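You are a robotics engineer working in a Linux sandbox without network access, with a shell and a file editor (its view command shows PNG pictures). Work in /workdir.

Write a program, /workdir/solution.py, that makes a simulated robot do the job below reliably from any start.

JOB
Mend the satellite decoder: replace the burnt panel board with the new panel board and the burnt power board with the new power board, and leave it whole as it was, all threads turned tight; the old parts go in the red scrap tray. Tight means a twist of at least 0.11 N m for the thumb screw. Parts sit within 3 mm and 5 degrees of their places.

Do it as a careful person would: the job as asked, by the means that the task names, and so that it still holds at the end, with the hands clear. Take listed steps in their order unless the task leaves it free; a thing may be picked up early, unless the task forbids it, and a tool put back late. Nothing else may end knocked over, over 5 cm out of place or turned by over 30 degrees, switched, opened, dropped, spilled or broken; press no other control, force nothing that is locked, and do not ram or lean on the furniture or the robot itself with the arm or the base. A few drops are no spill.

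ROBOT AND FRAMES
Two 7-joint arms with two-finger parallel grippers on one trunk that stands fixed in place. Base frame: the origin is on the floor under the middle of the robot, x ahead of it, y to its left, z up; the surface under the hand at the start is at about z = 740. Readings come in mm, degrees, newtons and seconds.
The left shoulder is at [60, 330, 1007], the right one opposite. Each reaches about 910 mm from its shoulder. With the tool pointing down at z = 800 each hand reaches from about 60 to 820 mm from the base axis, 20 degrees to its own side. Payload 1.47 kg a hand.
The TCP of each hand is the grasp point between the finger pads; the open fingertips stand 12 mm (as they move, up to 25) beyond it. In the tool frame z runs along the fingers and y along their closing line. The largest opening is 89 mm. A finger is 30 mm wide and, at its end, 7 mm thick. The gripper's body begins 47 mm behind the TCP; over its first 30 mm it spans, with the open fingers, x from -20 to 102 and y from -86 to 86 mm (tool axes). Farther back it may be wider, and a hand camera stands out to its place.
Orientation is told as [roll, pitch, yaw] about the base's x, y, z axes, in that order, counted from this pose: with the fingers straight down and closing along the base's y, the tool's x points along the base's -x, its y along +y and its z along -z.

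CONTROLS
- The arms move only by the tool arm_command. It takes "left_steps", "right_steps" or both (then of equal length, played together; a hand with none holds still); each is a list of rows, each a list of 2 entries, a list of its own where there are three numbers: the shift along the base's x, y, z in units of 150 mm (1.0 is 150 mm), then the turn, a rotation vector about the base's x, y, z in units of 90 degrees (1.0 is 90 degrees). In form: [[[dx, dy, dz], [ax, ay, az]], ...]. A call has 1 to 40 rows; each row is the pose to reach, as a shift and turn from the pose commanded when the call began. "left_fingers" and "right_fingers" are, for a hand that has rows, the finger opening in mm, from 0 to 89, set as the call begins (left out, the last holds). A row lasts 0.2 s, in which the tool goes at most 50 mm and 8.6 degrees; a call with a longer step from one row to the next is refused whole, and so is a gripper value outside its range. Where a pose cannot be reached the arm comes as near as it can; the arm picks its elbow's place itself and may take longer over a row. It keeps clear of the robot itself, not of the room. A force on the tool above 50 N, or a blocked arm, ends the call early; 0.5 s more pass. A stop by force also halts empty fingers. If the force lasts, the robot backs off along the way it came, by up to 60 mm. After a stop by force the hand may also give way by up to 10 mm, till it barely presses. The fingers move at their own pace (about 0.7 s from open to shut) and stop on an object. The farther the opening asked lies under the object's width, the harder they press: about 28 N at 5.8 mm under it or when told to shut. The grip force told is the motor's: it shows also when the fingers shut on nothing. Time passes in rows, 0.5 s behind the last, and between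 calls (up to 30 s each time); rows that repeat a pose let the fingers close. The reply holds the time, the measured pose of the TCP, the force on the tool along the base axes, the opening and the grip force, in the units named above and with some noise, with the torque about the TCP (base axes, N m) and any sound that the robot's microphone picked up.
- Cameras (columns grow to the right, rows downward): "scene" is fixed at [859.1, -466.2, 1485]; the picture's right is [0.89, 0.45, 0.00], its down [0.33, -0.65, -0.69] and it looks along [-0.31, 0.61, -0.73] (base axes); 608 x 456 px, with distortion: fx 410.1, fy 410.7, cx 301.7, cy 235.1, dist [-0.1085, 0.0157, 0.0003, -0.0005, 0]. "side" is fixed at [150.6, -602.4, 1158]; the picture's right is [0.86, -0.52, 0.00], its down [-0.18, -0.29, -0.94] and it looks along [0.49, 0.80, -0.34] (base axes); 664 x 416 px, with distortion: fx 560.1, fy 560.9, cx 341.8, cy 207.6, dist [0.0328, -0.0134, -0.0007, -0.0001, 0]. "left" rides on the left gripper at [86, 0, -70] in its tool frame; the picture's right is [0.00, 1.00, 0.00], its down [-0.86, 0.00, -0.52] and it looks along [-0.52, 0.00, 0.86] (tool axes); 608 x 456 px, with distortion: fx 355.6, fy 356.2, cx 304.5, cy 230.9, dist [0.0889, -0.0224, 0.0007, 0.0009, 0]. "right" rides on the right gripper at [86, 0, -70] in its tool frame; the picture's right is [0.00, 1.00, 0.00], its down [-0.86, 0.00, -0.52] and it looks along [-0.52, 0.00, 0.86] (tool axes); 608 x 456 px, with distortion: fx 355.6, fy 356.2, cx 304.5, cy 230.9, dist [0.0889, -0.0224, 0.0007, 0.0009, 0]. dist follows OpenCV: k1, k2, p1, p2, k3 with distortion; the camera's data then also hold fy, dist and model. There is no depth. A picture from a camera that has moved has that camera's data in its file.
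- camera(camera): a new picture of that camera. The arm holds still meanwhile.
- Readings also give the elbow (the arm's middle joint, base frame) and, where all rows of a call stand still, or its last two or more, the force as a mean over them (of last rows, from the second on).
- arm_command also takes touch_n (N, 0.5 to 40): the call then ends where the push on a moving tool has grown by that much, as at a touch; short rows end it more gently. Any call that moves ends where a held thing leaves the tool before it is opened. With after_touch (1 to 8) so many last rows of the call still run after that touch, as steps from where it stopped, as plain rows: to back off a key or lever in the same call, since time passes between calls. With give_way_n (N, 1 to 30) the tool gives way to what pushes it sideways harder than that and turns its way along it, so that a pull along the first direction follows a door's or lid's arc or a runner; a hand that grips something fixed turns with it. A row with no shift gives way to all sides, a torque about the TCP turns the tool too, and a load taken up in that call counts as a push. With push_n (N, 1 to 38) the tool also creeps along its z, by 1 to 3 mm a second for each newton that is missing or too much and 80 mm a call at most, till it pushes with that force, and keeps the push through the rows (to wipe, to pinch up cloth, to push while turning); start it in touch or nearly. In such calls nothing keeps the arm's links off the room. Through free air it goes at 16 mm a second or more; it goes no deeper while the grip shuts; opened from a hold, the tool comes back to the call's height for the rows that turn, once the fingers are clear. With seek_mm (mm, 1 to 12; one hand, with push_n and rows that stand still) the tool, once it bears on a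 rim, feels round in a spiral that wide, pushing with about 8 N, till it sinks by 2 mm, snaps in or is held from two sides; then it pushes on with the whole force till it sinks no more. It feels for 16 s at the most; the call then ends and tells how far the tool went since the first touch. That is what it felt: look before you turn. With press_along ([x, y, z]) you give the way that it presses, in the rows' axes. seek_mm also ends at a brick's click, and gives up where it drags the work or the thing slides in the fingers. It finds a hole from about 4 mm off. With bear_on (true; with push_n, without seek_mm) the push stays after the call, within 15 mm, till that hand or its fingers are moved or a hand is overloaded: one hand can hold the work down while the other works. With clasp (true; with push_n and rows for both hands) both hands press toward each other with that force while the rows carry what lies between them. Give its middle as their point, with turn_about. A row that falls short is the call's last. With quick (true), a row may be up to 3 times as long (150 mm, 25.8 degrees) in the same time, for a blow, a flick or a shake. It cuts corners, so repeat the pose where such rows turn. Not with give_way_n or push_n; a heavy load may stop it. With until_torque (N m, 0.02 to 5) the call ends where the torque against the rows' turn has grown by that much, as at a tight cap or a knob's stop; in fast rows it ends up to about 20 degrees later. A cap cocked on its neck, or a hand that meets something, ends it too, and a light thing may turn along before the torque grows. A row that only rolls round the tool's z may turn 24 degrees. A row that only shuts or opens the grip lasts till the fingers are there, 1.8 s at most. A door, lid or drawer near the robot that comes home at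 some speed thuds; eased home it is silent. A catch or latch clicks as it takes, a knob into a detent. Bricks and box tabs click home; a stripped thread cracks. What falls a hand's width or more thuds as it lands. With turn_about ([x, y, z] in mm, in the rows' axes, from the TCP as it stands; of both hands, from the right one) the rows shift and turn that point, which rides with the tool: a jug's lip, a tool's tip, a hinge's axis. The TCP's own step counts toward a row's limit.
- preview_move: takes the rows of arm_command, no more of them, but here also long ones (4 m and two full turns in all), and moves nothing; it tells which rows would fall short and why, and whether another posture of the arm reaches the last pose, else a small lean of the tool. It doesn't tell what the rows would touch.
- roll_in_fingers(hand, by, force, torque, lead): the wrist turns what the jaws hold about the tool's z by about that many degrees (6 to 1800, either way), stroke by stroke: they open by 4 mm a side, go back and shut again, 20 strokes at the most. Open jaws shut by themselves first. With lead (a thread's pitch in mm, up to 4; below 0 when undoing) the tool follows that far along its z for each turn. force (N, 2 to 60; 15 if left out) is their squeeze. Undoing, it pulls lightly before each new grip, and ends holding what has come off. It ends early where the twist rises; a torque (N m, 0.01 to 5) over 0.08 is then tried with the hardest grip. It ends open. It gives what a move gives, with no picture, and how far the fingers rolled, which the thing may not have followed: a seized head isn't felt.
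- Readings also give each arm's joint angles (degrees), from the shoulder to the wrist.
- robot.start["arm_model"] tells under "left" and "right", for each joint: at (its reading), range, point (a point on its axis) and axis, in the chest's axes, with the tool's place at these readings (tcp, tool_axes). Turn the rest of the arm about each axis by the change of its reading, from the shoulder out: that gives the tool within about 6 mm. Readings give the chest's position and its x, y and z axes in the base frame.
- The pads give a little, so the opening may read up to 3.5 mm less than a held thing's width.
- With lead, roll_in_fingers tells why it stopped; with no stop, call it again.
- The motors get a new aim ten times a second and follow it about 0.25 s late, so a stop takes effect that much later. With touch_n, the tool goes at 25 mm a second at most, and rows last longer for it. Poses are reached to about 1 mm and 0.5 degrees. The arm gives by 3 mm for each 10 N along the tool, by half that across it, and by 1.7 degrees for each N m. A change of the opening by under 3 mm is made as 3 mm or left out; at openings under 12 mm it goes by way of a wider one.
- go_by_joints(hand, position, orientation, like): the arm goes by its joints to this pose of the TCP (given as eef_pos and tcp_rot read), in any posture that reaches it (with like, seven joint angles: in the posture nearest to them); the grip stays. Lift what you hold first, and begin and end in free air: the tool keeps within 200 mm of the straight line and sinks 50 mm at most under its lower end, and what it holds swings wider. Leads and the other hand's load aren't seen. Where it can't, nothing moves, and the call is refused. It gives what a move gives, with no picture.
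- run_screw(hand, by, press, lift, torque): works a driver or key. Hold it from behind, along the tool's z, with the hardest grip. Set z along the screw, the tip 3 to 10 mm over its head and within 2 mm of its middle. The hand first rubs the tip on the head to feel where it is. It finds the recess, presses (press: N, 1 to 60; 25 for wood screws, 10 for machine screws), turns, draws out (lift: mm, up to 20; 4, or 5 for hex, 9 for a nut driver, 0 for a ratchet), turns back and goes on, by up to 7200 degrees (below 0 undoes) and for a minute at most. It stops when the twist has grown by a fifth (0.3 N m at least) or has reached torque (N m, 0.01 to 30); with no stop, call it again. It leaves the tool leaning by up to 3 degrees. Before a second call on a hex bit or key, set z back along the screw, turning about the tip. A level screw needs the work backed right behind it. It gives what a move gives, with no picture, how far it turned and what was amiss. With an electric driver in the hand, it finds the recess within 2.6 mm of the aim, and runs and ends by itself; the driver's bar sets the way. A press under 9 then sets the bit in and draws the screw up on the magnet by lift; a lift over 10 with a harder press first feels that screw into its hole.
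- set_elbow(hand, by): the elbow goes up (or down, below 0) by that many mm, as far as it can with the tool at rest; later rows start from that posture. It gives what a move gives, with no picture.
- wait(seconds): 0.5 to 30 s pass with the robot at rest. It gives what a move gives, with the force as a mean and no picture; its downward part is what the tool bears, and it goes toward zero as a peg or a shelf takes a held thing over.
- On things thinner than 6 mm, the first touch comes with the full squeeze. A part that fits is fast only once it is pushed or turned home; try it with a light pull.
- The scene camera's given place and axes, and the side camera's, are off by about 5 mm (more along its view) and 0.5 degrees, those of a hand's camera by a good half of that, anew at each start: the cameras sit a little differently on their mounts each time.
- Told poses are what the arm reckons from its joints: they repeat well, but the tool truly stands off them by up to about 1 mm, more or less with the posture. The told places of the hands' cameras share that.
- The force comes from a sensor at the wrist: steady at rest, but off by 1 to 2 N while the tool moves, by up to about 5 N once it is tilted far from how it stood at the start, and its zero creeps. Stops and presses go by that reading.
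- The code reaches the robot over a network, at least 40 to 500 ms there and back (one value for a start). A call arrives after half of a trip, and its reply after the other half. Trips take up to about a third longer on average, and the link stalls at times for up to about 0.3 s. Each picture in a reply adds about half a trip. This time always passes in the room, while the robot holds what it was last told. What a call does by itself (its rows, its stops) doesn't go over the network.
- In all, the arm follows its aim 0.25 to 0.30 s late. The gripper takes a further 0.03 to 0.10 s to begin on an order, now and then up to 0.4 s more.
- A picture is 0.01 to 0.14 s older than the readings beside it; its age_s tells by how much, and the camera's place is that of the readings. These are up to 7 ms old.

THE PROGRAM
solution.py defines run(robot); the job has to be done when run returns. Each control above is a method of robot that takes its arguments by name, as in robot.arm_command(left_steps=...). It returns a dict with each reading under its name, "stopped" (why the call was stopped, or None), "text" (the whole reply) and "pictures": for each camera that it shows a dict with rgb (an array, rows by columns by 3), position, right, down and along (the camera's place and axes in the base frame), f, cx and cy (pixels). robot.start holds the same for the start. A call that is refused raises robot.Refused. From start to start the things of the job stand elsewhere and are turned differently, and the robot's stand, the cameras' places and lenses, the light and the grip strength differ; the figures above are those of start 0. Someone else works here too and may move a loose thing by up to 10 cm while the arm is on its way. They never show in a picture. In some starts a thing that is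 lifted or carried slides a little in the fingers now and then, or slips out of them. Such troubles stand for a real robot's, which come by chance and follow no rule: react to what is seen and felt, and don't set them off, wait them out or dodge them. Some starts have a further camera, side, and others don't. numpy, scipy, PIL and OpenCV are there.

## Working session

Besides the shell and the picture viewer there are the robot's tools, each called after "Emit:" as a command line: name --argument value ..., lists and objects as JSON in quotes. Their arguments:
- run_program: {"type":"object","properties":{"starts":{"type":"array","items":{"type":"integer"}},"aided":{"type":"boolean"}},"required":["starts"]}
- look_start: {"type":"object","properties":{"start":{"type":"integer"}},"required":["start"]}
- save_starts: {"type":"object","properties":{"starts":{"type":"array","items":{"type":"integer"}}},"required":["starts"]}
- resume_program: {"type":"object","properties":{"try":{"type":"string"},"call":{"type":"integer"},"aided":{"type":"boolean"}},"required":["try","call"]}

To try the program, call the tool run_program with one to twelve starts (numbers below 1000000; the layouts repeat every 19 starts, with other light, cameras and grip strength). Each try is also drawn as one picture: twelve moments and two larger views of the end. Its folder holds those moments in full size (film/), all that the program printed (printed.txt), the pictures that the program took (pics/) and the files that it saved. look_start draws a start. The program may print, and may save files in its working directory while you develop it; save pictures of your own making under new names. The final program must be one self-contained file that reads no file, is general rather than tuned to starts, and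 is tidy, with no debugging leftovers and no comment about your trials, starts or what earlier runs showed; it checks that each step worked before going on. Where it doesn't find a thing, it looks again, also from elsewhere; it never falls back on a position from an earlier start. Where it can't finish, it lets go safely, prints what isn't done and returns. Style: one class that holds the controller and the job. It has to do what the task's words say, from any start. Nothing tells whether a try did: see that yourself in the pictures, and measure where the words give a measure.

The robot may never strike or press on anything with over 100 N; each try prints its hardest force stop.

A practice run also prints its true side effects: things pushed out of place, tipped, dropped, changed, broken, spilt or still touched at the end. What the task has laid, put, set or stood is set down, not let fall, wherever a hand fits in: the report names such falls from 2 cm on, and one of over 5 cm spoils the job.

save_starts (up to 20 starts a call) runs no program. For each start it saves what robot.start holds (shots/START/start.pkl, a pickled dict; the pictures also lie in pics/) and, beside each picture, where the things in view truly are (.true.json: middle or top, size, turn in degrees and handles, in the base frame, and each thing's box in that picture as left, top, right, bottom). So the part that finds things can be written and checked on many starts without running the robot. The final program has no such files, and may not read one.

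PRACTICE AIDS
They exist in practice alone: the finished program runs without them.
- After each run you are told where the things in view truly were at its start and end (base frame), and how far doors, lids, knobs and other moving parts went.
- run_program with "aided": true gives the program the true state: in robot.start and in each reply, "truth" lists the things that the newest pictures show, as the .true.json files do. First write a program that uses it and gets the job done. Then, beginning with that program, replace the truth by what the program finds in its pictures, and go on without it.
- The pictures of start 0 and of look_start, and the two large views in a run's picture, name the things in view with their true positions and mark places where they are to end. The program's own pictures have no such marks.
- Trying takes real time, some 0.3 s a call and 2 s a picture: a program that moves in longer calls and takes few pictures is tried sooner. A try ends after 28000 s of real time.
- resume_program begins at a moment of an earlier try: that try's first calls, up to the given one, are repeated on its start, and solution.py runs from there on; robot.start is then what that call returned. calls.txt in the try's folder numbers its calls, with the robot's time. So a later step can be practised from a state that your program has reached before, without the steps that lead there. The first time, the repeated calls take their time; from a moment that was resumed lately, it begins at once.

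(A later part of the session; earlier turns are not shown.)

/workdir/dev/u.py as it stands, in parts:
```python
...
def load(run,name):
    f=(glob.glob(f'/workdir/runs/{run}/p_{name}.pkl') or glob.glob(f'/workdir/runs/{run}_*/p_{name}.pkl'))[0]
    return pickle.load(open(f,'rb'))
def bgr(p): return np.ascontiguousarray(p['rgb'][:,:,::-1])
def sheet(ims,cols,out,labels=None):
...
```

```bash
cd /workdir && cat dev/base.py && cat dev/vt.py && cat dev/u.py && cat dev/t2.py
```

```text
import numpy as np, cv2, pickle, time
from scipy.spatial.transform import Rotation as Rot
T0=time.time()
R0=np.diag([-1.,1,-1])
def rz(a): return Rot.from_euler('z',a,degrees=True).as_matrix()
def ry(a): return Rot.from_euler('y',a,degrees=True).as_matrix()
def rx(a): return Rot.from_euler('x',a,degrees=True).as_matrix()
def down(yaw): return rz(yaw)@R0
class B:
    def __init__(s,robot):
        s.r=robot; s.last=robot.start if 'left_eef_pos' in robot.start else robot.wait(seconds=0.5); s.cmd={h:s.pose(h) for h in('left','right')}; s.n=0
        s.truth={}
        s.upd(robot.start)
    def upd(s,o):
        if 'left_eef_pos' in o: s.last=o
        if o.get('truth'):
            t=o['truth']; t=t['things'] if isinstance(t,dict) else t
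            names={}
            for x in t: names.setdefault(x['name'],[]).append(x)
            s.truth.update(names)
        return o
    def pose(s,h):
        return np.array(s.last[h+'_eef_pos'],float),Rot.from_euler('xyz',s.last[h+'_tcp_rot'],degrees=True).as_matrix()@R0
    def show(s,h,tag=''):
        o=s.last
        extra=[l for l in o['text'].split('\n') if not l.startswith(('left_','right_','chest','clock','left joints','right joints','stopped','stops so'))]
        print(tag,'t',o['clock'],'rt',round(time.time()-T0,1),h,o[h+'_eef_pos'],o[h+'_tcp_rot'],'F',o[h+'_wrist_force'],'T',o[h+'_wrist_torque'],'w',o[h+'_grip_width'],o[h+'_grasp_force'],(o['stopped'] or '')[:90],extra)
    def move(s,h,p=None,R=None,f=None,step=40,astep=8,hold=0,tag='',**kw):
        p0,Ra=s.cmd[h]
        p=p0 if p is None else np.array(p,float); R=Ra if R is None else R
        rv=Rot.from_matrix(R@Ra.T).as_rotvec(degrees=True)
        n=int(max(1,np.ceil(np.linalg.norm(p-p0)/step),np.ceil(np.linalg.norm(rv)/astep)))
        n=min(n,40-hold)
        rows=[[list((p-p0)*k/n/150),list(rv*k/n/90)] for k in range(1,n+1)]
        rows+=[rows[-1]]*hold
        a={h+'_steps':rows}
        if f is not None: a[h+'_fingers']=f
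        o=s.upd(s.r.arm_command(**a,**kw))
        s.cmd[h]=(p,R) if not o['stopped'] and 'push_n' not in kw and 'give_way_n' not in kw else s.pose(h)
        s.show(h,tag)
        return o
    def shift(s,h,d,**kw): return s.move(h,s.cmd[h][0]+np.array(d,float),**kw)
    def grip(s,h,f): return s.move(h,f=f,hold=0,tag='grip')
    def pic(s,c,name=None):
        o=s.upd(s.r.camera(camera=c)); p=o['pictures'][c]
        s.n+=1
        pickle.dump((p,{k:v for k,v in o.items() if k!='pictures'}),open(f'p_{name or s.n}.pkl','wb'))
        return p
    def look(s,h,target,dist,yaw=0,tilt=0,name=None):
        """tilt: the camera's angle from the vertical"""
        R=rz(yaw)@ry(31.1-tilt)@R0
        al=R@np.array([-.516,0,.8565])
        p=np.array(target,float)-al*dist-R@np.array([86,0,-70.])
        s.move(h,p,R,tag='look')
        return s.pic(h,name)

def axrot(a,t):
    x,y,z=a; c,s=np.cos(t),np.sin(t); K=np.array([[0,-z,y],[z,0,-x],[-y,x,0]])
    return np.eye(3)+s*K+(1-c)*K@K
class Kin:
    def __init__(s,m,chest):
        s.at=np.array(m['at']); s.rng=np.array(m['range']); s.P=np.array(m['point'])+chest
        s.A=np.array(m['axis']); s.A/=np.linalg.norm(s.A,axis=1)[:,None]
        s.tcp=np.array(m['tcp'])+chest; s.R=Rot.from_matrix(np.array(m['tool_axes']).T).as_matrix()
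    def fk(s,q):
        R=np.eye(3); t=np.zeros(3); P=[];A=[]
        for i in range(7):
            P.append(R@s.P[i]+t); A.append(R@s.A[i])
            Ri=axrot(s.A[i],np.radians(q[i]-s.at[i])); t=t+R@(s.P[i]-Ri@s.P[i]); R=R@Ri
        return R@s.tcp+t,R@s.R,np.array(P),np.array(A)
    def ik(s,p,R,q3=0,seed=None):
        d=p-s.P[0]; az=np.degrees(np.arctan2(d[1],d[0]))
        q=np.array([az*s.A[0][2],10,q3,90,0,80,0.]) if seed is None else np.array(seed,float)
        if seed is None:
            _,Rq,_,A=s.fk(q); x=R[:,0]; q[6]=np.degrees(np.arctan2(np.cross(Rq[:,0],x)@A[6],Rq[:,0]@x))
        free=[0,1,3,4,5,6]
        for it in range(60):
            pq,Rq,P,A=s.fk(q)
            e=np.r_[(p-pq)/300,Rot.from_matrix(R@Rq.T).as_rotvec()]
            if np.abs(e).max()<1e-4:
                q[6]=(q[6]+180)%360-180; return q
            J=np.c_[np.cross(A,pq-P)/300,A].T[:,free]
            dq=np.linalg.solve(J.T@J+1e-4*np.eye(6),J.T@e); dq*=min(1,.35/np.abs(dq).max()); q[free]+=np.degrees(dq)
        return None
MODEL={'left': {'at': [61.46, -28.06, -23.4, 120.78, -10.81, 85.4, -138.57], 'range': [[-175.0, 175.0], [-116.0, 118.0], [-175.0, 175.0], [-3.0, 181.0], [-175.0, 175.0], [-95.0, 178.0], [-175.0, 175.0]], 'point': [[60.0, 330.0, 0.0], [60.0, 330.0, 0.0], [-5.9, 451.1, 258.6], [32.8, 423.7, 281.2], [302.9, 204.6, 329.5], [302.9, 204.6, 329.5], [359.9, 154.3, 232.4]], 'axis': [[0.0, 0.0, -1.0], [0.8785, 0.4778, 0.0], [0.2248, -0.4133, -0.8824], [0.6388, 0.7464, -0.1868], [-0.7472, 0.6597, 0.0807], [0.6619, 0.7496, 0.0001], [0.0002, -0.0004, 1.0]], 'slides': [False, False, False, False, False, False, False], 'tcp': [359.8, 154.4, 82.6], 'tool_axes': [[-1.0, 0.0002, 0.0002], [0.0002, 1.0, 0.0004], [-0.0002, 0.0004, -1.0]]}, 'right': {'at': [48.51, -18.53, -11.31,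 115.48, -3.62, 82.73, -141.76], 'range': [[-175.0, 175.0], [-116.0, 118.0], [-175.0, 175.0], [-3.0, 181.0], [-175.0, 175.0], [-95.0, 178.0], [-175.0, 175.0]], 'point': [[60.0, -330.0, 0.0], [60.0, -330.0, 0.0], [-1.7, -399.7, 277.8], [38.4, -370.0, 294.2], [315.9, -157.5, 327.5], [315.9, -157.5, 327.5], [375.6, -110.5, 230.5]], 'axis': [[0.0, 0.0, 1.0], [-0.7491, 0.6624, 0.0], [-0.2105, -0.238, 0.9482], [-0.6114, 0.7888, 0.0623], [0.7792, 0.6139, -0.1266], [-0.6189, 0.7854, -0.0003], [0.0002, -0.0003, -1.0]], 'slides': [False, False, False, False, False, False, False], 'tcp': [375.7, -110.5, 80.7], 'tool_axes': [[-1.0, 0.0001, -0.0002], [0.0001, 1.0, -0.0003], [0.0002, -0.0003, -1.0]]}}
KIN={h:Kin(MODEL[h],np.array([0,0,1007.])) for h in MODEL}
def goj(s,h,p,R,tag='goj',q3=0):
    p=np.array(p,float); q=KIN[h].ik(p,R,q3)
    o=s.upd(s.r.go_by_joints(hand=h,position=list(p),orientation=list(Rot.from_matrix(R@R0.T).as_euler('xyz',degrees=True)),like=list(np.clip(q,-174,174))))
    s.cmd[h]=(p,R) if not o['stopped'] else s.pose(h)
    s.show(h,tag)
B.goj=goj
def roll(s,h,**kw):
    o=s.upd(s.r.roll_in_fingers(hand=h,**kw)); s.cmd[h]=s.pose(h); s.show(h,'roll'+str(kw)); return o
B.roll=roll
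def tr(s,*names):
    for n in names:
        for t in s.truth.get(n,[]): print('    T',n,t.get('centre'),t['yaw'],t.get('tilt'),t.get('foot_top_z'))
B.tr=tr
def twist(s,h,ang,dz,f,wait,astep=24,hold=0,**kw):
    p,R=s.cmd[h]; n=int(np.ceil(abs(ang)/astep))
    rows=[[[0,0,0],[0,0,0]]]*wait+[[[0,0,dz*k/n/150],[0,0,ang*k/n/90]] for k in range(1,n+1)]
    rows+=[rows[-1]]*hold
    o=s.upd(s.r.arm_command(**{h+'_steps':rows,h+'_fingers':f},**kw))
    s.cmd[h]=(p+[0,0,dz],rz(ang)@R) if not o['stopped'] else s.pose(h)
    s.show(h,f'twist{ang}'); print('     ',o[h+'_joint angles']); return o
B.twist=twist
def lookj(s,h,target,dist,yaw=0,tilt=0,name=None):
    R=rz(yaw)@ry(31.1-tilt)@R0
    al=R@np.array([-.516,0,.8565])
    p=np.array(target,float)-al*dist-R@np.array([86,0,-70.])
    try: s.goj(h,p,R,tag='look')
    except Exception as e: print('no',name,e); return
    return s.pic(h,name)
B.lookj=lookj
import sys,pickle,glob,time
exec(open('/workdir/src/a_head.py').read()+open('/workdir/src/b_vision.py').read())
from u import load,sheet
np.set_printoptions(precision=2,suppress=True,linewidth=170)
MOUNT=np.eye(4); MOUNT[:3,3]=86.3,0,-70; a=np.radians(31.1); MOUNT[:3,:3]=np.c_[[0,1,0],[-np.cos(a),0,-np.sin(a)],[-np.sin(a),0,np.cos(a)]]
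MR=shift(-0.77,1.02,2.73)@turn(-0.16,0.03,-0.07)
def gains_of(rgbs):
    px=np.concatenate([cv2.blur(r,(5,5))[::6,::6].reshape(-1,3) for r in rgbs]).astype(float)+1
    ok=(px[:,0]>1.15*px[:,2])&(px[:,0]<1.6*px[:,1])&(px[:,0]>.95*px[:,1])&(px.max(1)<250); px=px[ok]; px=px[px[:,1]>=np.median(px[:,1])]
    g=np.array(PAINTS['table'][0])/np.median(px/px[:,1:2],0); return g/g[1]
def mk(p,opening,corr=np.eye(4),gains=None,slack=(1e-3,)*6):
    eye=np.eye(4); eye[:3,:3]=Rotation.from_matrix(np.c_[p['right'],p['down'],p['along']]).as_matrix(); eye[:3,3]=p['position']
    tool=eye@inverse(MOUNT)
    if gains is None: gains=gains_of([p['rgb']])
    v=SimpleNamespace(image=(p['rgb']*gains).astype(np.float32),eye=eye@corr,focal=np.array([p['f'],p['fy']]),centre=np.array([p['cx'],p['cy']]),dist=p['dist'],slack=slack,tool=tool)
    m=np.ones(p['rgb'].shape[:2],np.uint8)
    for c in gripper_boxes(opening)[1:]:
        cv2.fillConvexPoly(m,cv2.convexHull(project(v,apply(tool,c))[0].astype(np.int32)),0)
    v.open=cv2.erode(m,np.ones((9,9))).astype(np.float32)
    return v
def thing(s,pose,slack=(20,20,2,.3,.3,10)): return SimpleNamespace(shape=s,pose=pose,slack=slack)
def draw(v,things,k=1,reach=1):
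    im=(255*(np.clip(v.image[:,:,::-1],0,255)/255)**.75*(.6+.4*v.open[...,None])).astype(np.uint8); im=cv2.resize(im,None,fx=k,fy=k,interpolation=cv2.INTER_CUBIC)
    for t in things:
        e=outline(v,t,things)
        if not len(e.points): continue
        g,_,f,_=edge_gaps(v,t.pose,e,reach); px=project(v,apply(t.pose,e.points))[0]
        for q,gg,ff in zip(px,g,f): cv2.circle(im,tuple(np.round((q+.5)*k-.5).astype(int).tolist()),1,(0,0,255) if not ff else (0,255,0) if abs(gg)<.5 else (0,255,255) if abs(gg)<1.2 else (255,0,255),-1)
    return im
def desc(P): return f"{P[:3,3]} yaw {yaw_of(P):.2f} tilt {turn_of(turn(z=-yaw_of(P))@P)[:2]}"
def edge_report(views,t,things):
    R={}
    for i,v in enumerate(views):
        e=outline(v,t,things)
        if not len(e.points): continue
        g,s,f,_=edge_gaps(v,t.pose,e,1.5); s=s@t.pose[:3,:3]
        for p,w,gg,ss,ff,fine in zip(e.points,e.ways,g,s,f,e.fine):
            if not ff or fine: continue
            ax=np.abs(w).argmax(); key=tuple('*' if j==ax else round(float(p[j]),1) for j in range(3))
            R.setdefault(key,{}).setdefault(i,[]).append((gg,ss))
    for key,d in R.items():
        out=[];A=[];b=[]
        for i,l in d.items():
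            if len(l)<4: continue
            ss=np.mean([x[1] for x in l],0); ss[key.index('*')]=0; gg=np.median([x[0] for x in l]); j=1 if key[0]=='*' else 0; n=length(ss)*np.sign(ss[j])
            out.append(f'{i}:{gg/n:+.2f}'); A.append(ss/n); b.append(gg/n)
        if out: A=np.array(A); print(key,np.linalg.solve(A.T@A+np.diag([.02,.02,.15]),A.T@np.array(b)),' '.join(out))
import cv2,numpy as np,pickle,glob,json,os
def load(run,name):
    f=(glob.glob(f'/workdir/runs/{run}/p_{name}.pkl') or glob.glob(f'/workdir/runs/{run}_*/p_{name}.pkl'))[0]
    return pickle.load(open(f,'rb'))
def bgr(p): return np.ascontiguousarray(p['rgb'][:,:,::-1])
def sheet(ims,cols,out,labels=None):
    H=max(i.shape[0] for i in ims); W=max(i.shape[1] for i in ims)
    rows=(len(ims)+cols-1)//cols
    S=np.zeros((rows*H,cols*W,3),np.uint8)
    for k,i in enumerate(ims):
        if i.ndim==2: i=cv2.cvtColor(i,cv2.COLOR_GRAY2BGR)
        i=i.copy()
        if labels: cv2.putText(i,str(labels[k]),(3,14),0,0.5,(0,255,255),1)
        S[k//cols*H:k//cols*H+i.shape[0],k%cols*W:k%cols*W+i.shape[1]]=i
    cv2.imwrite('/workdir/v/'+out+'.png',S)
def proj(p,X):
    X=np.asarray(X,float); d=X-np.array(p['position'])
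    z=d@np.array(p['along']); x=d@np.array(p['right'])/z; y=d@np.array(p['down'])/z
    k1,k2,p1,p2,k3=p['dist']; r=np.minimum(x*x+y*y,2.0); g=1+k1*r+k2*r*r+k3*r**3
    return np.stack([p['f']*(x*g+2*p1*x*y+p2*(r+2*x*x))+p['cx'],p['fy']*(y*g+p1*(r+2*y*y)+2*p2*x*y)+p['cy']],-1)
def ray(p,uv):
    K=np.array([[p['f'],0,p['cx']],[0,p['fy'],p['cy']],[0,0,1]])
    n=cv2.undistortPoints(np.asarray(uv,float).reshape(-1,1,2),K,np.array(p['dist'],float)).reshape(-1,2)
    return n[:,:1]*np.array(p['right'])+n[:,1:]*np.array(p['down'])+np.array(p['along'])
def onz(p,uv,z):
    r=ray(p,uv); o=np.array(p['position']); return o+r*((z-o[2])/r[:,2:])
def ortho(p,c,yaw,w,h,res):
    """plan view; picture right = local x, picture up = local y"""
    a=np.radians(yaw); ex=np.array([np.cos(a),np.sin(a),0]); ey=np.array([-np.sin(a),np.cos(a),0])
    return plane(p,c,ex,ey,w,h,res)
def plane(p,c,ex,ey,w,h,res):
    u,v=np.meshgrid((np.arange(int(w*res))+.5)/res-w/2,h/2-(np.arange(int(h*res))+.5)/res)
    m=proj(p,np.array(c,float)+u[...,None]*ex+v[...,None]*ey).astype(np.float32)
    return cv2.remap(bgr(p),m[...,0],m[...,1],cv2.INTER_CUBIC)
def grid(im,w,h,res,step=10,c0=(0,0)):
    im=im.copy()
    for x in range(-1000,1000,step):
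        for y in range(-1000,1000,step):
            u=int((x-c0[0]+w/2)*res); v=int((h/2-y+c0[1])*res)
            if 0<=u<im.shape[1] and 0<=v<im.shape[0]:
                cv2.circle(im,(u,v),1,(255,0,255) if x and y else (255,255,0),-1)
                if v<step*res: cv2.putText(im,str(x),(u-10,10),0,0.35,(0,255,255),1)
                if u<step*res: cv2.putText(im,str(y),(0,v+4),0,0.35,(0,255,255),1)
    return im
def loadpic(f):
    p=json.load(open(f[:-4]+'.json')); p={k:(np.array(v) if isinstance(v,list) else v) for k,v in p.items()}; p['rgb']=cv2.imread(f)[:,:,::-1].copy(); return p
def tri(obs):
    A=np.zeros((3,3));b=np.zeros(3)
    for p,uv in obs:
        r=ray(p,uv)[0]; r/=np.linalg.norm(r); M=np.eye(3)-np.outer(r,r); A+=M; b+=M@p['position']
    return np.linalg.solve(A,b)
from vt import *
def data(s):
    r='01[45]_start%d'%s; T=pickle.load(open(glob.glob(f'/workdir/runs/{r}/truth.pkl')[0],'rb'))
    P={}
    for k in ('s0','s3','np','nw','s1','s2','dec'):
        try: P[k]=load(r,k)[0]
        except IndexError: pass
    GL=gains_of([P[k]['rgb'] for k in ('s0','s3')]); GR=gains_of([P[k]['rgb'] for k in ('s1','s2')])
    V={k:mk(p,89,gains=GL if k in ('s0','s3','np','nw') else GR) for k,p in P.items()}
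    g=lambda n:(T[n][0]['centre'],T[n][0]['yaw'])
    c,y=g('vented cover'); dec=on_table(c[0],c[1],y)@shift(0,-2,0)
    c,y=g('new power board'); pw=on_table(c[0],c[1],y)
    c,y=g('new panel board'); pa=shift(*c)@turn(z=y)@turn(x=90)@shift(0,3.5,0)
    c,y=g('scrap tray'); tr=on_table(c[0],c[1],y)
    return V,dict(dec=thing(DECODER,dec),pw=thing(POWER,pw),pa=thing(PANEL,pa,(20,4,20,3,10,3)),tr=thing(TRAY,tr))
if __name__=='__main__':
  ims=[];im2=[]
  for s in range(19):
    V,T=data(s); out=f'{s:2d}'
    for k,n in (('dec','dec'),('np','pa'),('nw','pw')):
        if k not in V: out+=' '*47; continue
        t=T[n]; p0=t.pose.copy(); v=V[k]; fit([v],[t]); d=inverse(p0)@t.pose; out+=f' | {np.round(d[:3,3],1)} {np.round(turn_of(d),1)} {t.score:.2f}'
        c=project(v,t.pose[:3,3])[0].astype(int)
        if k!='dec': im2.append(np.pad(draw(v,[t],1),((200,200),(200,200),(0,0)))[c[1]+90:c[1]+310,c[0]+90:c[0]+310])
        elif s in (1,5,9): ims.append(draw(v,[t]))
        if s==1 : edge_report([v],t,[t])
    print(out)
  sheet(im2,8,'a'); sheet(ims,3,'b')
```

```bash
cd /workdir/dev && cat > /tmp/a.py <<'E'
import sys; sys.path.insert(0,'/workdir/dev')
from u import *
ims=[];L=[]
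for s in (0,5,15):
  for k in ('s0','s3','s1','s2'):
    ims.append(cv2.resize(bgr(load('01[45]_start%d'%s,k)[0]),None,fx=.7,fy=.7,interpolation=cv2.INTER_AREA)); L.append(f'{s} {k}')
sheet(ims,4,'a',L)
E
python /tmp/a.py; ls ../runs ../runs/009* ../runs/010* ../runs/011* ../runs/007*; ls ../shots | tr '\n' ' '
```

```text
../runs:
002_start0
003_start1
004_start1
005_start1
006_start1
007_start1
008_start1
009_start1
010_start1
011_start1
012_start1
013_start1
014_start0
014_start1
014_start10
014_start11
014_start2
014_start3
014_start4
014_start5
014_start6
014_start7
014_start8
014_start9
015_start12
015_start13
015_start14
015_start15
015_start16
015_start17
015_start18

../runs/007_start1:
calls.txt
film
film.png
p_all.pkl
p_all2.pkl
p_all3.pkl
p_all4.pkl
p_bw0.pkl
p_bw1.pkl
p_bw2.pkl
p_g0.pkl
p_g1.pkl
p_g2.pkl
p_g3.pkl
p_g4.pkl
p_g5.pkl
p_hd_a.pkl
p_hd_b.pkl
p_pin_a.pkl
p_pin_b.pkl
p_r0.pkl
p_r1.pkl
p_r2.pkl
p_r3.pkl
p_s.pkl
p_tray.pkl
p_tray2.pkl
pics
printed.txt
solution.py

../runs/009_start1:
calls.txt
film
film.png
p_a.pkl
p_pa0.pkl
p_pa1.pkl
p_pl0.pkl
p_pl1.pkl
p_w0.pkl
p_w00.pkl
p_w1.pkl
p_w2.pkl
p_w3.pkl
pics
printed.txt
solution.py

../runs/010_start1:
calls.txt
film
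film.png
p_c0.pkl
p_c1.pkl
p_c2.pkl
p_c3.pkl
p_c4.pkl
p_c5.pkl
p_q0.pkl
p_q1.pkl
p_q2.pkl
p_q3.pkl
p_q4.pkl
p_q5.pkl
p_q6.pkl
pics
printed.txt
solution.py

../runs/011_start1:
calls.txt
film
film.png
p_all.pkl
p_all2.pkl
p_c2.pkl
p_c3.pkl
p_c4.pkl
p_c5.pkl
p_c6.pkl
p_q5.pkl
p_q6.pkl
p_t0.pkl
p_t1.pkl
p_t2.pkl
p_t3.pkl
p_t4.pkl
p_t5.pkl
p_t6.pkl
pics
printed.txt
solution.py
0 1 10 11 12 13 14 15 16 17 18 2 3 4 5 6 7 8 9 
```

View /workdir/v/a.png

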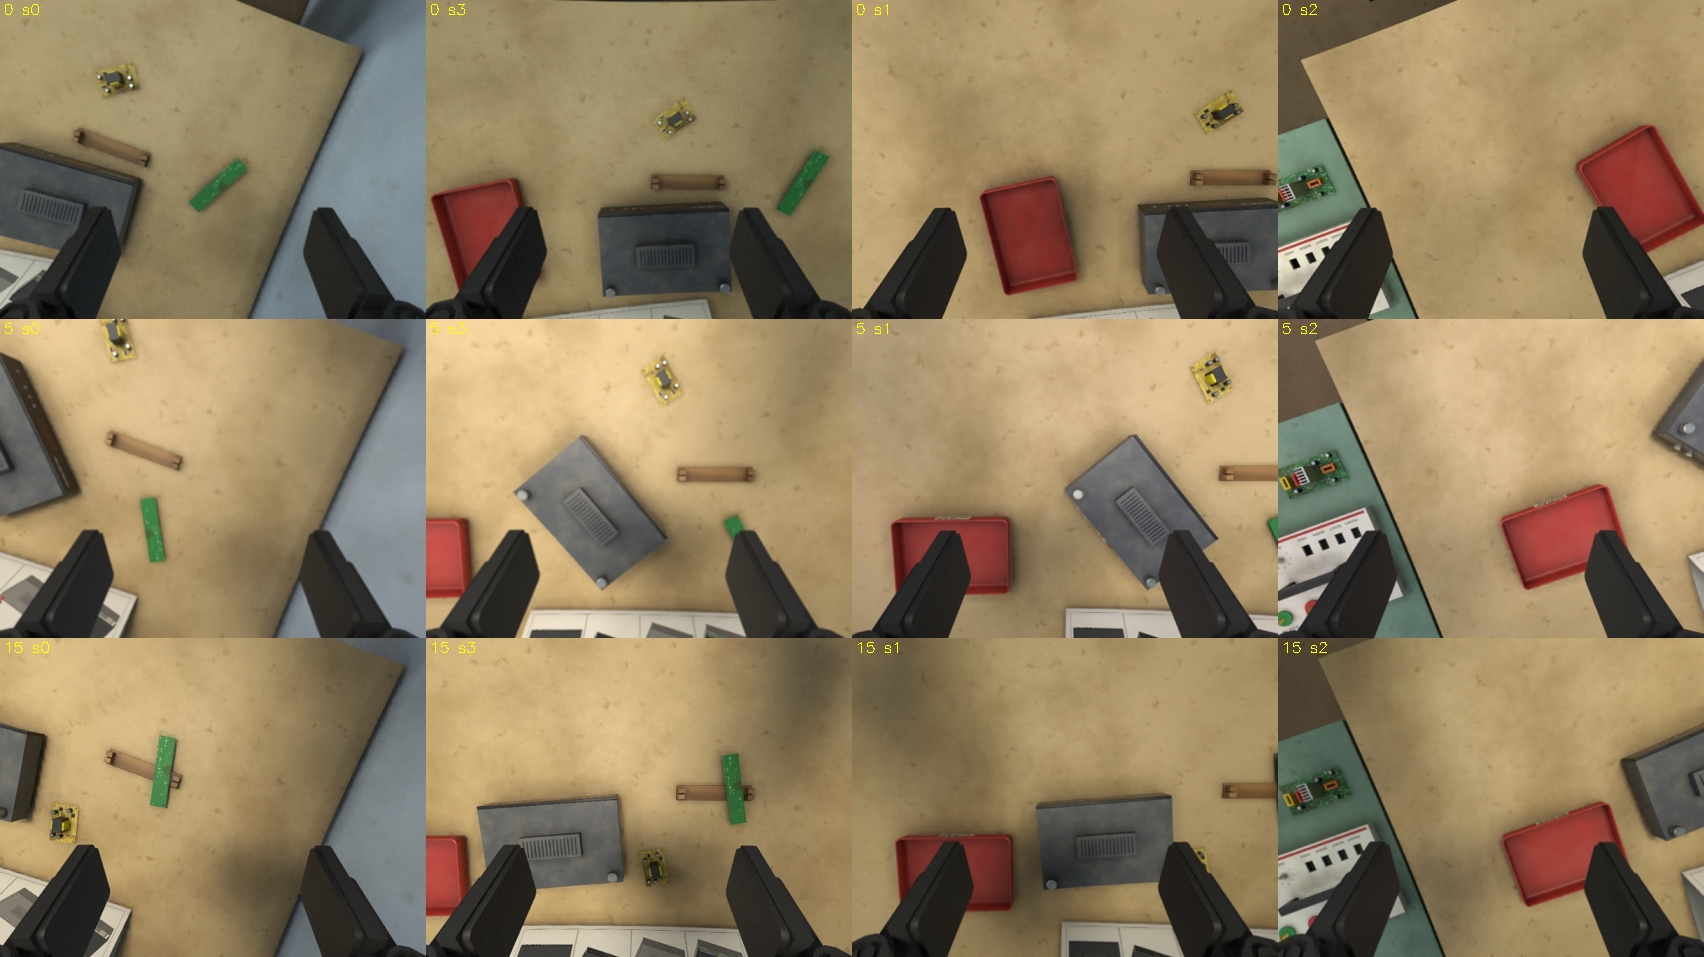

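View /workdir/start0/pics/000_scene.png

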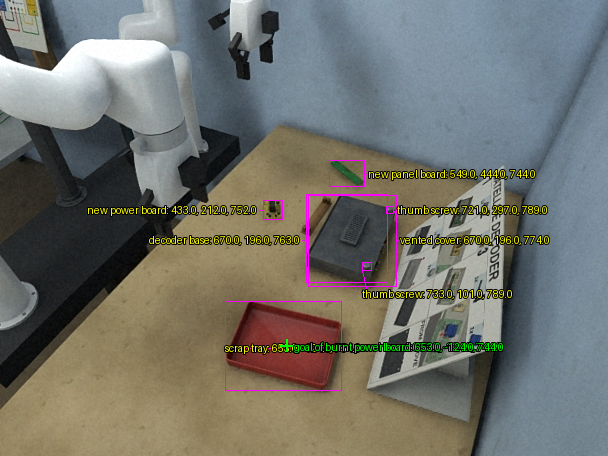

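```bash
cd /workdir/dev && cat > /tmp/a.py <<'E'
import sys; sys.path.insert(0,'/workdir/dev')
from u import *
ims=[];L=[]
for r,k in (('005','all'),('007','all'),('011','all'),('009','pa1'),('009','w1'),('009','pl0'),('010','q3'),('011','q5'),('011','c4')):
    try: ims.append(bgr(load(r,k)[0])); L.append(f'{r} {k}')
    except Exception as e: print(r,k,e)
sheet(ims,3,'a',L)
E
python /tmp/a.py; ls ../runs/005* ../runs/006*
```

```text
../runs/005_start1:
calls.txt
film
film.png
p_all.pkl
p_np_a.pkl
p_np_b.pkl
p_np_top.pkl
p_nw_a.pkl
p_nw_top.pkl
p_panel_b.pkl
p_panel_f.pkl
p_plug_a.pkl
p_plug_b.pkl
p_plug_c.pkl
p_plug_top.pkl
p_pow_c.pkl
p_pow_top.pkl
p_rack.pkl
pics
printed.txt
solution.py

../runs/006_start1:
calls.txt
film
film.png
p_bp0.pkl
p_bp1.pkl
p_bp2.pkl
p_bp3.pkl
p_holding.pkl
p_pl0.pkl
p_pl1.pkl
p_pl2.pkl
p_pl3.pkl
p_pl4.pkl
p_pl5.pkl
p_pl6.pkl
p_pl7.pkl
p_pl8.pkl
p_pl_side.pkl
pics
printed.txt
solution.py
```

View /workdir/v/a.png

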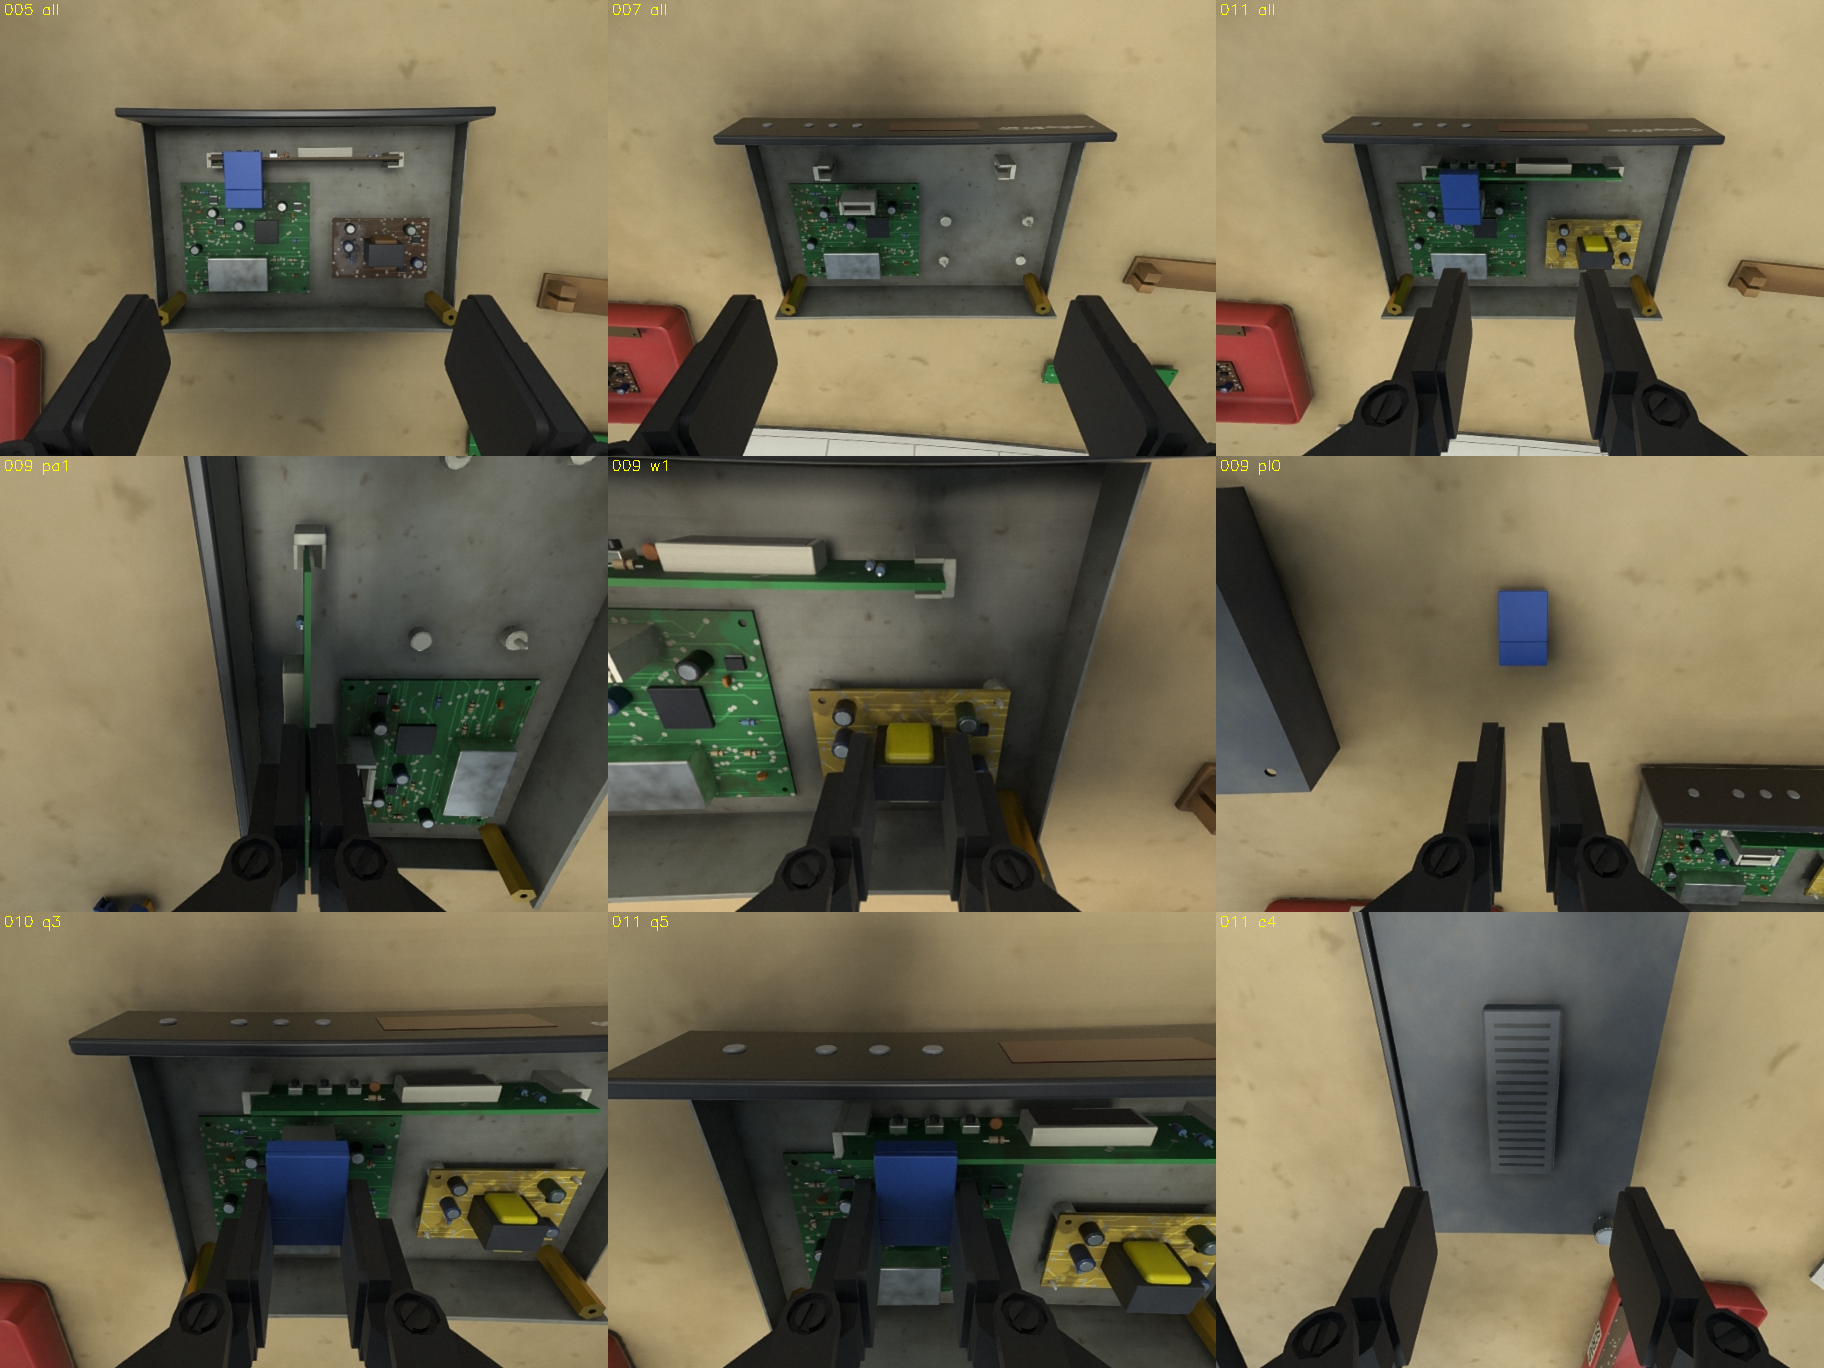

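```bash
cd /workdir/dev && cat t1.py; grep -n "pic\|look" e9.py e10.py | head -60; cat ../runs/009_start1/solution.py | sed -n '/^def run/,$p'
```

```text
from vt import *
names=['all','hd_a','pin_a','pin_b','hd_b','all2','all3','all4']
ps=[load('007',n)[0] for n in names]; G=gains_of([p['rgb'] for p in ps]); print(G)
V=[mk(p,89,gains=G,slack=(.3,.3,.3,.03,.03,.03)) for p in ps]
t=thing(BASE,on_table(468,38,-82)); t0=time.time()
m=fit(V,[t],mount_slack=(3,3,3,.3,.3,.3)); print(time.time()-t0,desc(t.pose),t.score,m[:3,3],turn_of(m))
edge_report(V,t,[t])
for p,n in zip(ps,names):
    v=mk(p,89,m,G); s=thing(BASE,on_table(468,38,-82)); fit([v],[s]); print(n,desc(s.pose),s.score)
sheet([draw(v,[t]) for v in V[:6]],3,'a')
e9.py:7:    b.goj(h,C+Rp@[0,10,90],R); b.move(h,C+Rp@[0,10,45],f=40,hold=1); b.pic(h,'q0'); b.move(h,C+Rp@[0,10,25.7],step=5,touch_n=3); b.grip(h,0); b.pic(h,'q1')
e9.py:8:    b.shift(h,[0,0,60]); b.move(h,[330,-170,870],down(Y+90)); b.pic(h,'q2'); b.tr('link plug')
e9.py:9:    b.goj(h,D(40,-24,130),down(Y+90)); b.move(h,D(40,-24,90),hold=1); b.pic(h,'q3'); b.move(h,D(40,-24,72),hold=1); b.pic(h,'q4'); b.tr('link plug')
e9.py:14:    b.pic(h,'q5'); b.tr('link plug','new panel board','decoder base')
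e9.py:15:    b.move(h,b.pose(h)[0]); b.grip(h,36); b.shift(h,[0,0,90]); b.pic(h,'q6'); b.tr('link plug','new panel board','decoder base')
e9.py:16:    b.goj(h,[352,-400,900],down(-84)); b.move(h,f=60); b.pic(h,'c0'); b.tr('vented cover')
e9.py:17:    b.move(h,[352,-400,803],hold=1); b.grip(h,0); b.shift(h,[0,0,100],step=20); b.pic(h,'c1')
e9.py:18:    b.move(h,D(0,1.05,160),down(Y),step=30); b.move(h,D(0,1.05,125),hold=1); b.pic(h,'c2'); b.tr('vented cover','thumb screw','decoder base')
e9.py:19:    b.move(h,D(0,1.05,68),step=2,touch_n=4,tag='COVER'); b.pic(h,'c3'); b.tr('vented cover','thumb screw','decoder base')
e9.py:20:    b.grip(h,60); b.shift(h,[0,0,100]); b.pic(h,'c4'); b.tr('vented cover','thumb screw','decoder base')
e9.py:21:    b.goj(h,D(98,58,150),down(-20)); b.move(h,f=30); b.pic(h,'c5')
e10.py:7:    b.pic(h,'q5'); b.tr('link plug','new panel board','decoder base')
e10.py:8:    b.grip(h,36); b.shift(h,[0,0,90]); b.pic(h,'q6'); b.tr('link plug','new panel board','decoder base')
e10.py:9:    b.lookj(h,D(0,0,20),270,Y+90,31,'all'); b.lookj(h,D(0,0,20),300,Y,31,'all2')
e10.py:12:    b.move(h,D(0,-.7,160),down(Y),step=30); b.move(h,D(0,-.7,125),hold=1); b.pic(h,'c2'); b.tr('vented cover','thumb screw','decoder base')
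e10.py:13:    b.move(h,D(0,-.7,68),step=2,touch_n=4,tag='COVER'); b.pic(h,'c3'); b.tr('vented cover','thumb screw','decoder base')
e10.py:14:    b.grip(h,60); b.shift(h,[0,0,100]); b.pic(h,'c4'); b.tr('vented cover','thumb screw','decoder base')
e10.py:15:    b.goj(h,D(98,58,150),down(-310)); b.move(h,f=30); b.pic(h,'c5')
e10.py:16:    b.move(h,D(98,58,78),hold=1); b.pic(h,'c6')
e10.py:20:        b.pic(h,f't{k}'); b.tr('thumb screw','vented cover')
def run(robot):
    b=B(robot); h='right'; Y=-83.66
    O=np.array([468,35.5,740])+rz(-84)@np.array([-.95,56.93,0])-rz(Y)@np.array([0,58,0])
    D=lambda x,y,z: O+rz(Y)@np.array([x,y,z])
    print(b.last['right_joint angles'])
    b.move(h,D(0,-47,170),down(Y)); print(b.last['right_joint angles'])
    try: b.goj(h,D(0,-47,150),down(Y))
    except Exception as e: print(e)
    print(b.last['right_joint angles'])
    b.move(h,D(0,-47,110),hold=1); b.pic(h,'pa0')
    for dx,dy in ((0,0),(1.2,0),(-2,0),(0,2.5),(0,-2.5)):
        b.move(h,D(dx,-47+dy,79),hold=1); 
        if (dx,dy)==(0,0): b.pic(h,'pa1'); b.tr('new panel board','decoder base')
        b.move(h,D(dx,-47+dy,54),step=2,touch_n=3,tag=f'PANEL {dx} {dy}'); b.move(h,D(dx,-47+dy,79))
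    b.move(h,D(0,-47,79),hold=1); b.move(h,D(0,-47,54),step=2,touch_n=3,tag='PANEL'); b.grip(h,12); b.shift(h,[0,0,80]); b.pic(h,'a'); b.tr('new panel board','decoder base')
    b.goj(h,[330,-170,900],down(6))
    g='left'
    b.move(g,[624,410,780.5],f=45); b.grip(g,0); b.shift(g,[0,0,120]); b.pic(g,'w0'); b.tr('new power board')
    try: b.goj(g,D(-55,17,150),down(Y+90))
    except Exception as e: print(e); b.move(g,D(-55,17,150),down(Y+90))
    b.move(g,D(-55,17,100),hold=1); b.pic(g,'w00'); b.tr('new power board','decoder base')
    for dx,dy in ((0,0),(1.5,0),(-1.5,0),(0,1.5),(0,-1.5),(0,0)):
        b.move(g,D(-55+dx,17+dy,67),hold=1); b.move(g,D(-55+dx,17+dy,50),step=2,touch_n=3,tag=f'POWER {dx} {dy}')
        if (dx,dy)==(0,0): b.pic(g,'w1'); b.tr('new power board','decoder base')
        b.move(g,D(-55+dx,17+dy,67))
    b.pic(g,'w2');b.move(g,D(-55,17,50),step=2,touch_n=5,tag='POWER'); b.grip(g,36); b.shift(g,[0,0,100]); b.pic(g,'w3'); b.tr('new power board','decoder base')
    b.goj(g,[400,350,950],down(60))
    b.goj(h,[330,-170,850],down(6)); b.pic(h,'pl0'); b.goj(h,[330,-170,850],down(-84)); b.pic(h,'pl1')
```

```bash
cd /workdir/dev && for r in 010 011; do cat ../runs/${r}_start1/solution.py | sed -n '/^def run/,$p'; done
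```

```text
def run(robot):
    b=B(robot); h='right'; Y=-83.5
    O=np.array([468,35.5,740])+rz(-84)@np.array([-.95,56.93,0])-rz(Y)@np.array([0,58,0])
    D=lambda x,y,z: O+rz(Y)@np.array([x,y,z])
    b.tr('link plug'); print(b.truth.get('link plug'))
    Rp=rz(-84)@rx(21); C=np.array([316,-172,745.6]); R=Rp@down(90)
    b.goj(h,C+Rp@[0,10,90],R); b.move(h,C+Rp@[0,10,45],f=40,hold=1); b.pic(h,'q0'); b.move(h,C+Rp@[0,10,25.7],step=5,touch_n=3); b.grip(h,0); b.pic(h,'q1')
    b.shift(h,[0,0,60]); b.move(h,[330,-170,870],down(Y+90)); b.pic(h,'q2'); b.tr('link plug')
    b.goj(h,D(40,-24,130),down(Y+90)); b.move(h,D(40,-24,90),hold=1); b.pic(h,'q3'); b.move(h,D(40,-24,72),hold=1); b.pic(h,'q4'); b.tr('link plug')
    b.move(h,D(40,-24,56),step=1.5,touch_n=3,tag='PLUG')
    for k in range(10):
        o=b.shift(h,[0,0,-1],hold=2,tag='push')
        if o['right_wrist_force'][2]>22: break
    b.pic(h,'q5'); b.tr('link plug','new panel board','decoder base')
    b.move(h,b.pose(h)[0]); b.grip(h,36); b.shift(h,[0,0,90]); b.pic(h,'q6'); b.tr('link plug','new panel board','decoder base')
    b.goj(h,[352,-400,900],down(-84)); b.move(h,f=60); b.pic(h,'c0'); b.tr('vented cover')
    b.move(h,[352,-400,803],hold=1); b.grip(h,0); b.shift(h,[0,0,100],step=20); b.pic(h,'c1')
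    b.move(h,D(0,1.05,160),down(Y),step=30); b.move(h,D(0,1.05,125),hold=1); b.pic(h,'c2'); b.tr('vented cover','thumb screw','decoder base')
    b.move(h,D(0,1.05,68),step=2,touch_n=4,tag='COVER'); b.pic(h,'c3'); b.tr('vented cover','thumb screw','decoder base')
    b.grip(h,60); b.shift(h,[0,0,100]); b.pic(h,'c4'); b.tr('vented cover','thumb screw','decoder base')
    b.goj(h,D(98,58,150),down(-20)); b.move(h,f=30); b.pic(h,'c5')
def run(robot):
    b=B(robot); h='right'; Y=-83.5
    O=np.array([468,35.5,740])+rz(-84)@np.array([-.95,56.93,0])-rz(Y)@np.array([0,58,0])
    D=lambda x,y,z: O+rz(Y)@np.array([x,y,z])
    for f in (8,14,20,26):
        o=b.move(h,hold=4,push_n=f,give_way_n=1.5,tag=f'push{f}'); print(o['text'][-400:])
    b.pic(h,'q5'); b.tr('link plug','new panel board','decoder base')
    b.grip(h,36); b.shift(h,[0,0,90]); b.pic(h,'q6'); b.tr('link plug','new panel board','decoder base')
    b.lookj(h,D(0,0,20),270,Y+90,31,'all'); b.lookj(h,D(0,0,20),300,Y,31,'all2')
    b.goj(h,[350,-400,900],down(-84)); b.move(h,f=60); b.tr('vented cover')
    b.move(h,[350,-400,803],hold=1); b.grip(h,0); b.shift(h,[0,0,100],step=20)
    b.move(h,D(0,-.7,160),down(Y),step=30); b.move(h,D(0,-.7,125),hold=1); b.pic(h,'c2'); b.tr('vented cover','thumb screw','decoder base')
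    b.move(h,D(0,-.7,68),step=2,touch_n=4,tag='COVER'); b.pic(h,'c3'); b.tr('vented cover','thumb screw','decoder base')
    b.grip(h,60); b.shift(h,[0,0,100]); b.pic(h,'c4'); b.tr('vented cover','thumb screw','decoder base')
    b.goj(h,D(98,58,150),down(-310)); b.move(h,f=30); b.pic(h,'c5')
    b.move(h,D(98,58,78),hold=1); b.pic(h,'c6')
    for k in range(9):
        b.twist(h,320,0,28,3)
        o=b.twist(h,-320,-0.62,0,4,until_torque=0.06)
        b.pic(h,f't{k}'); b.tr('thumb screw','vented cover')
        if o['stopped']: print(o['text']); break
```

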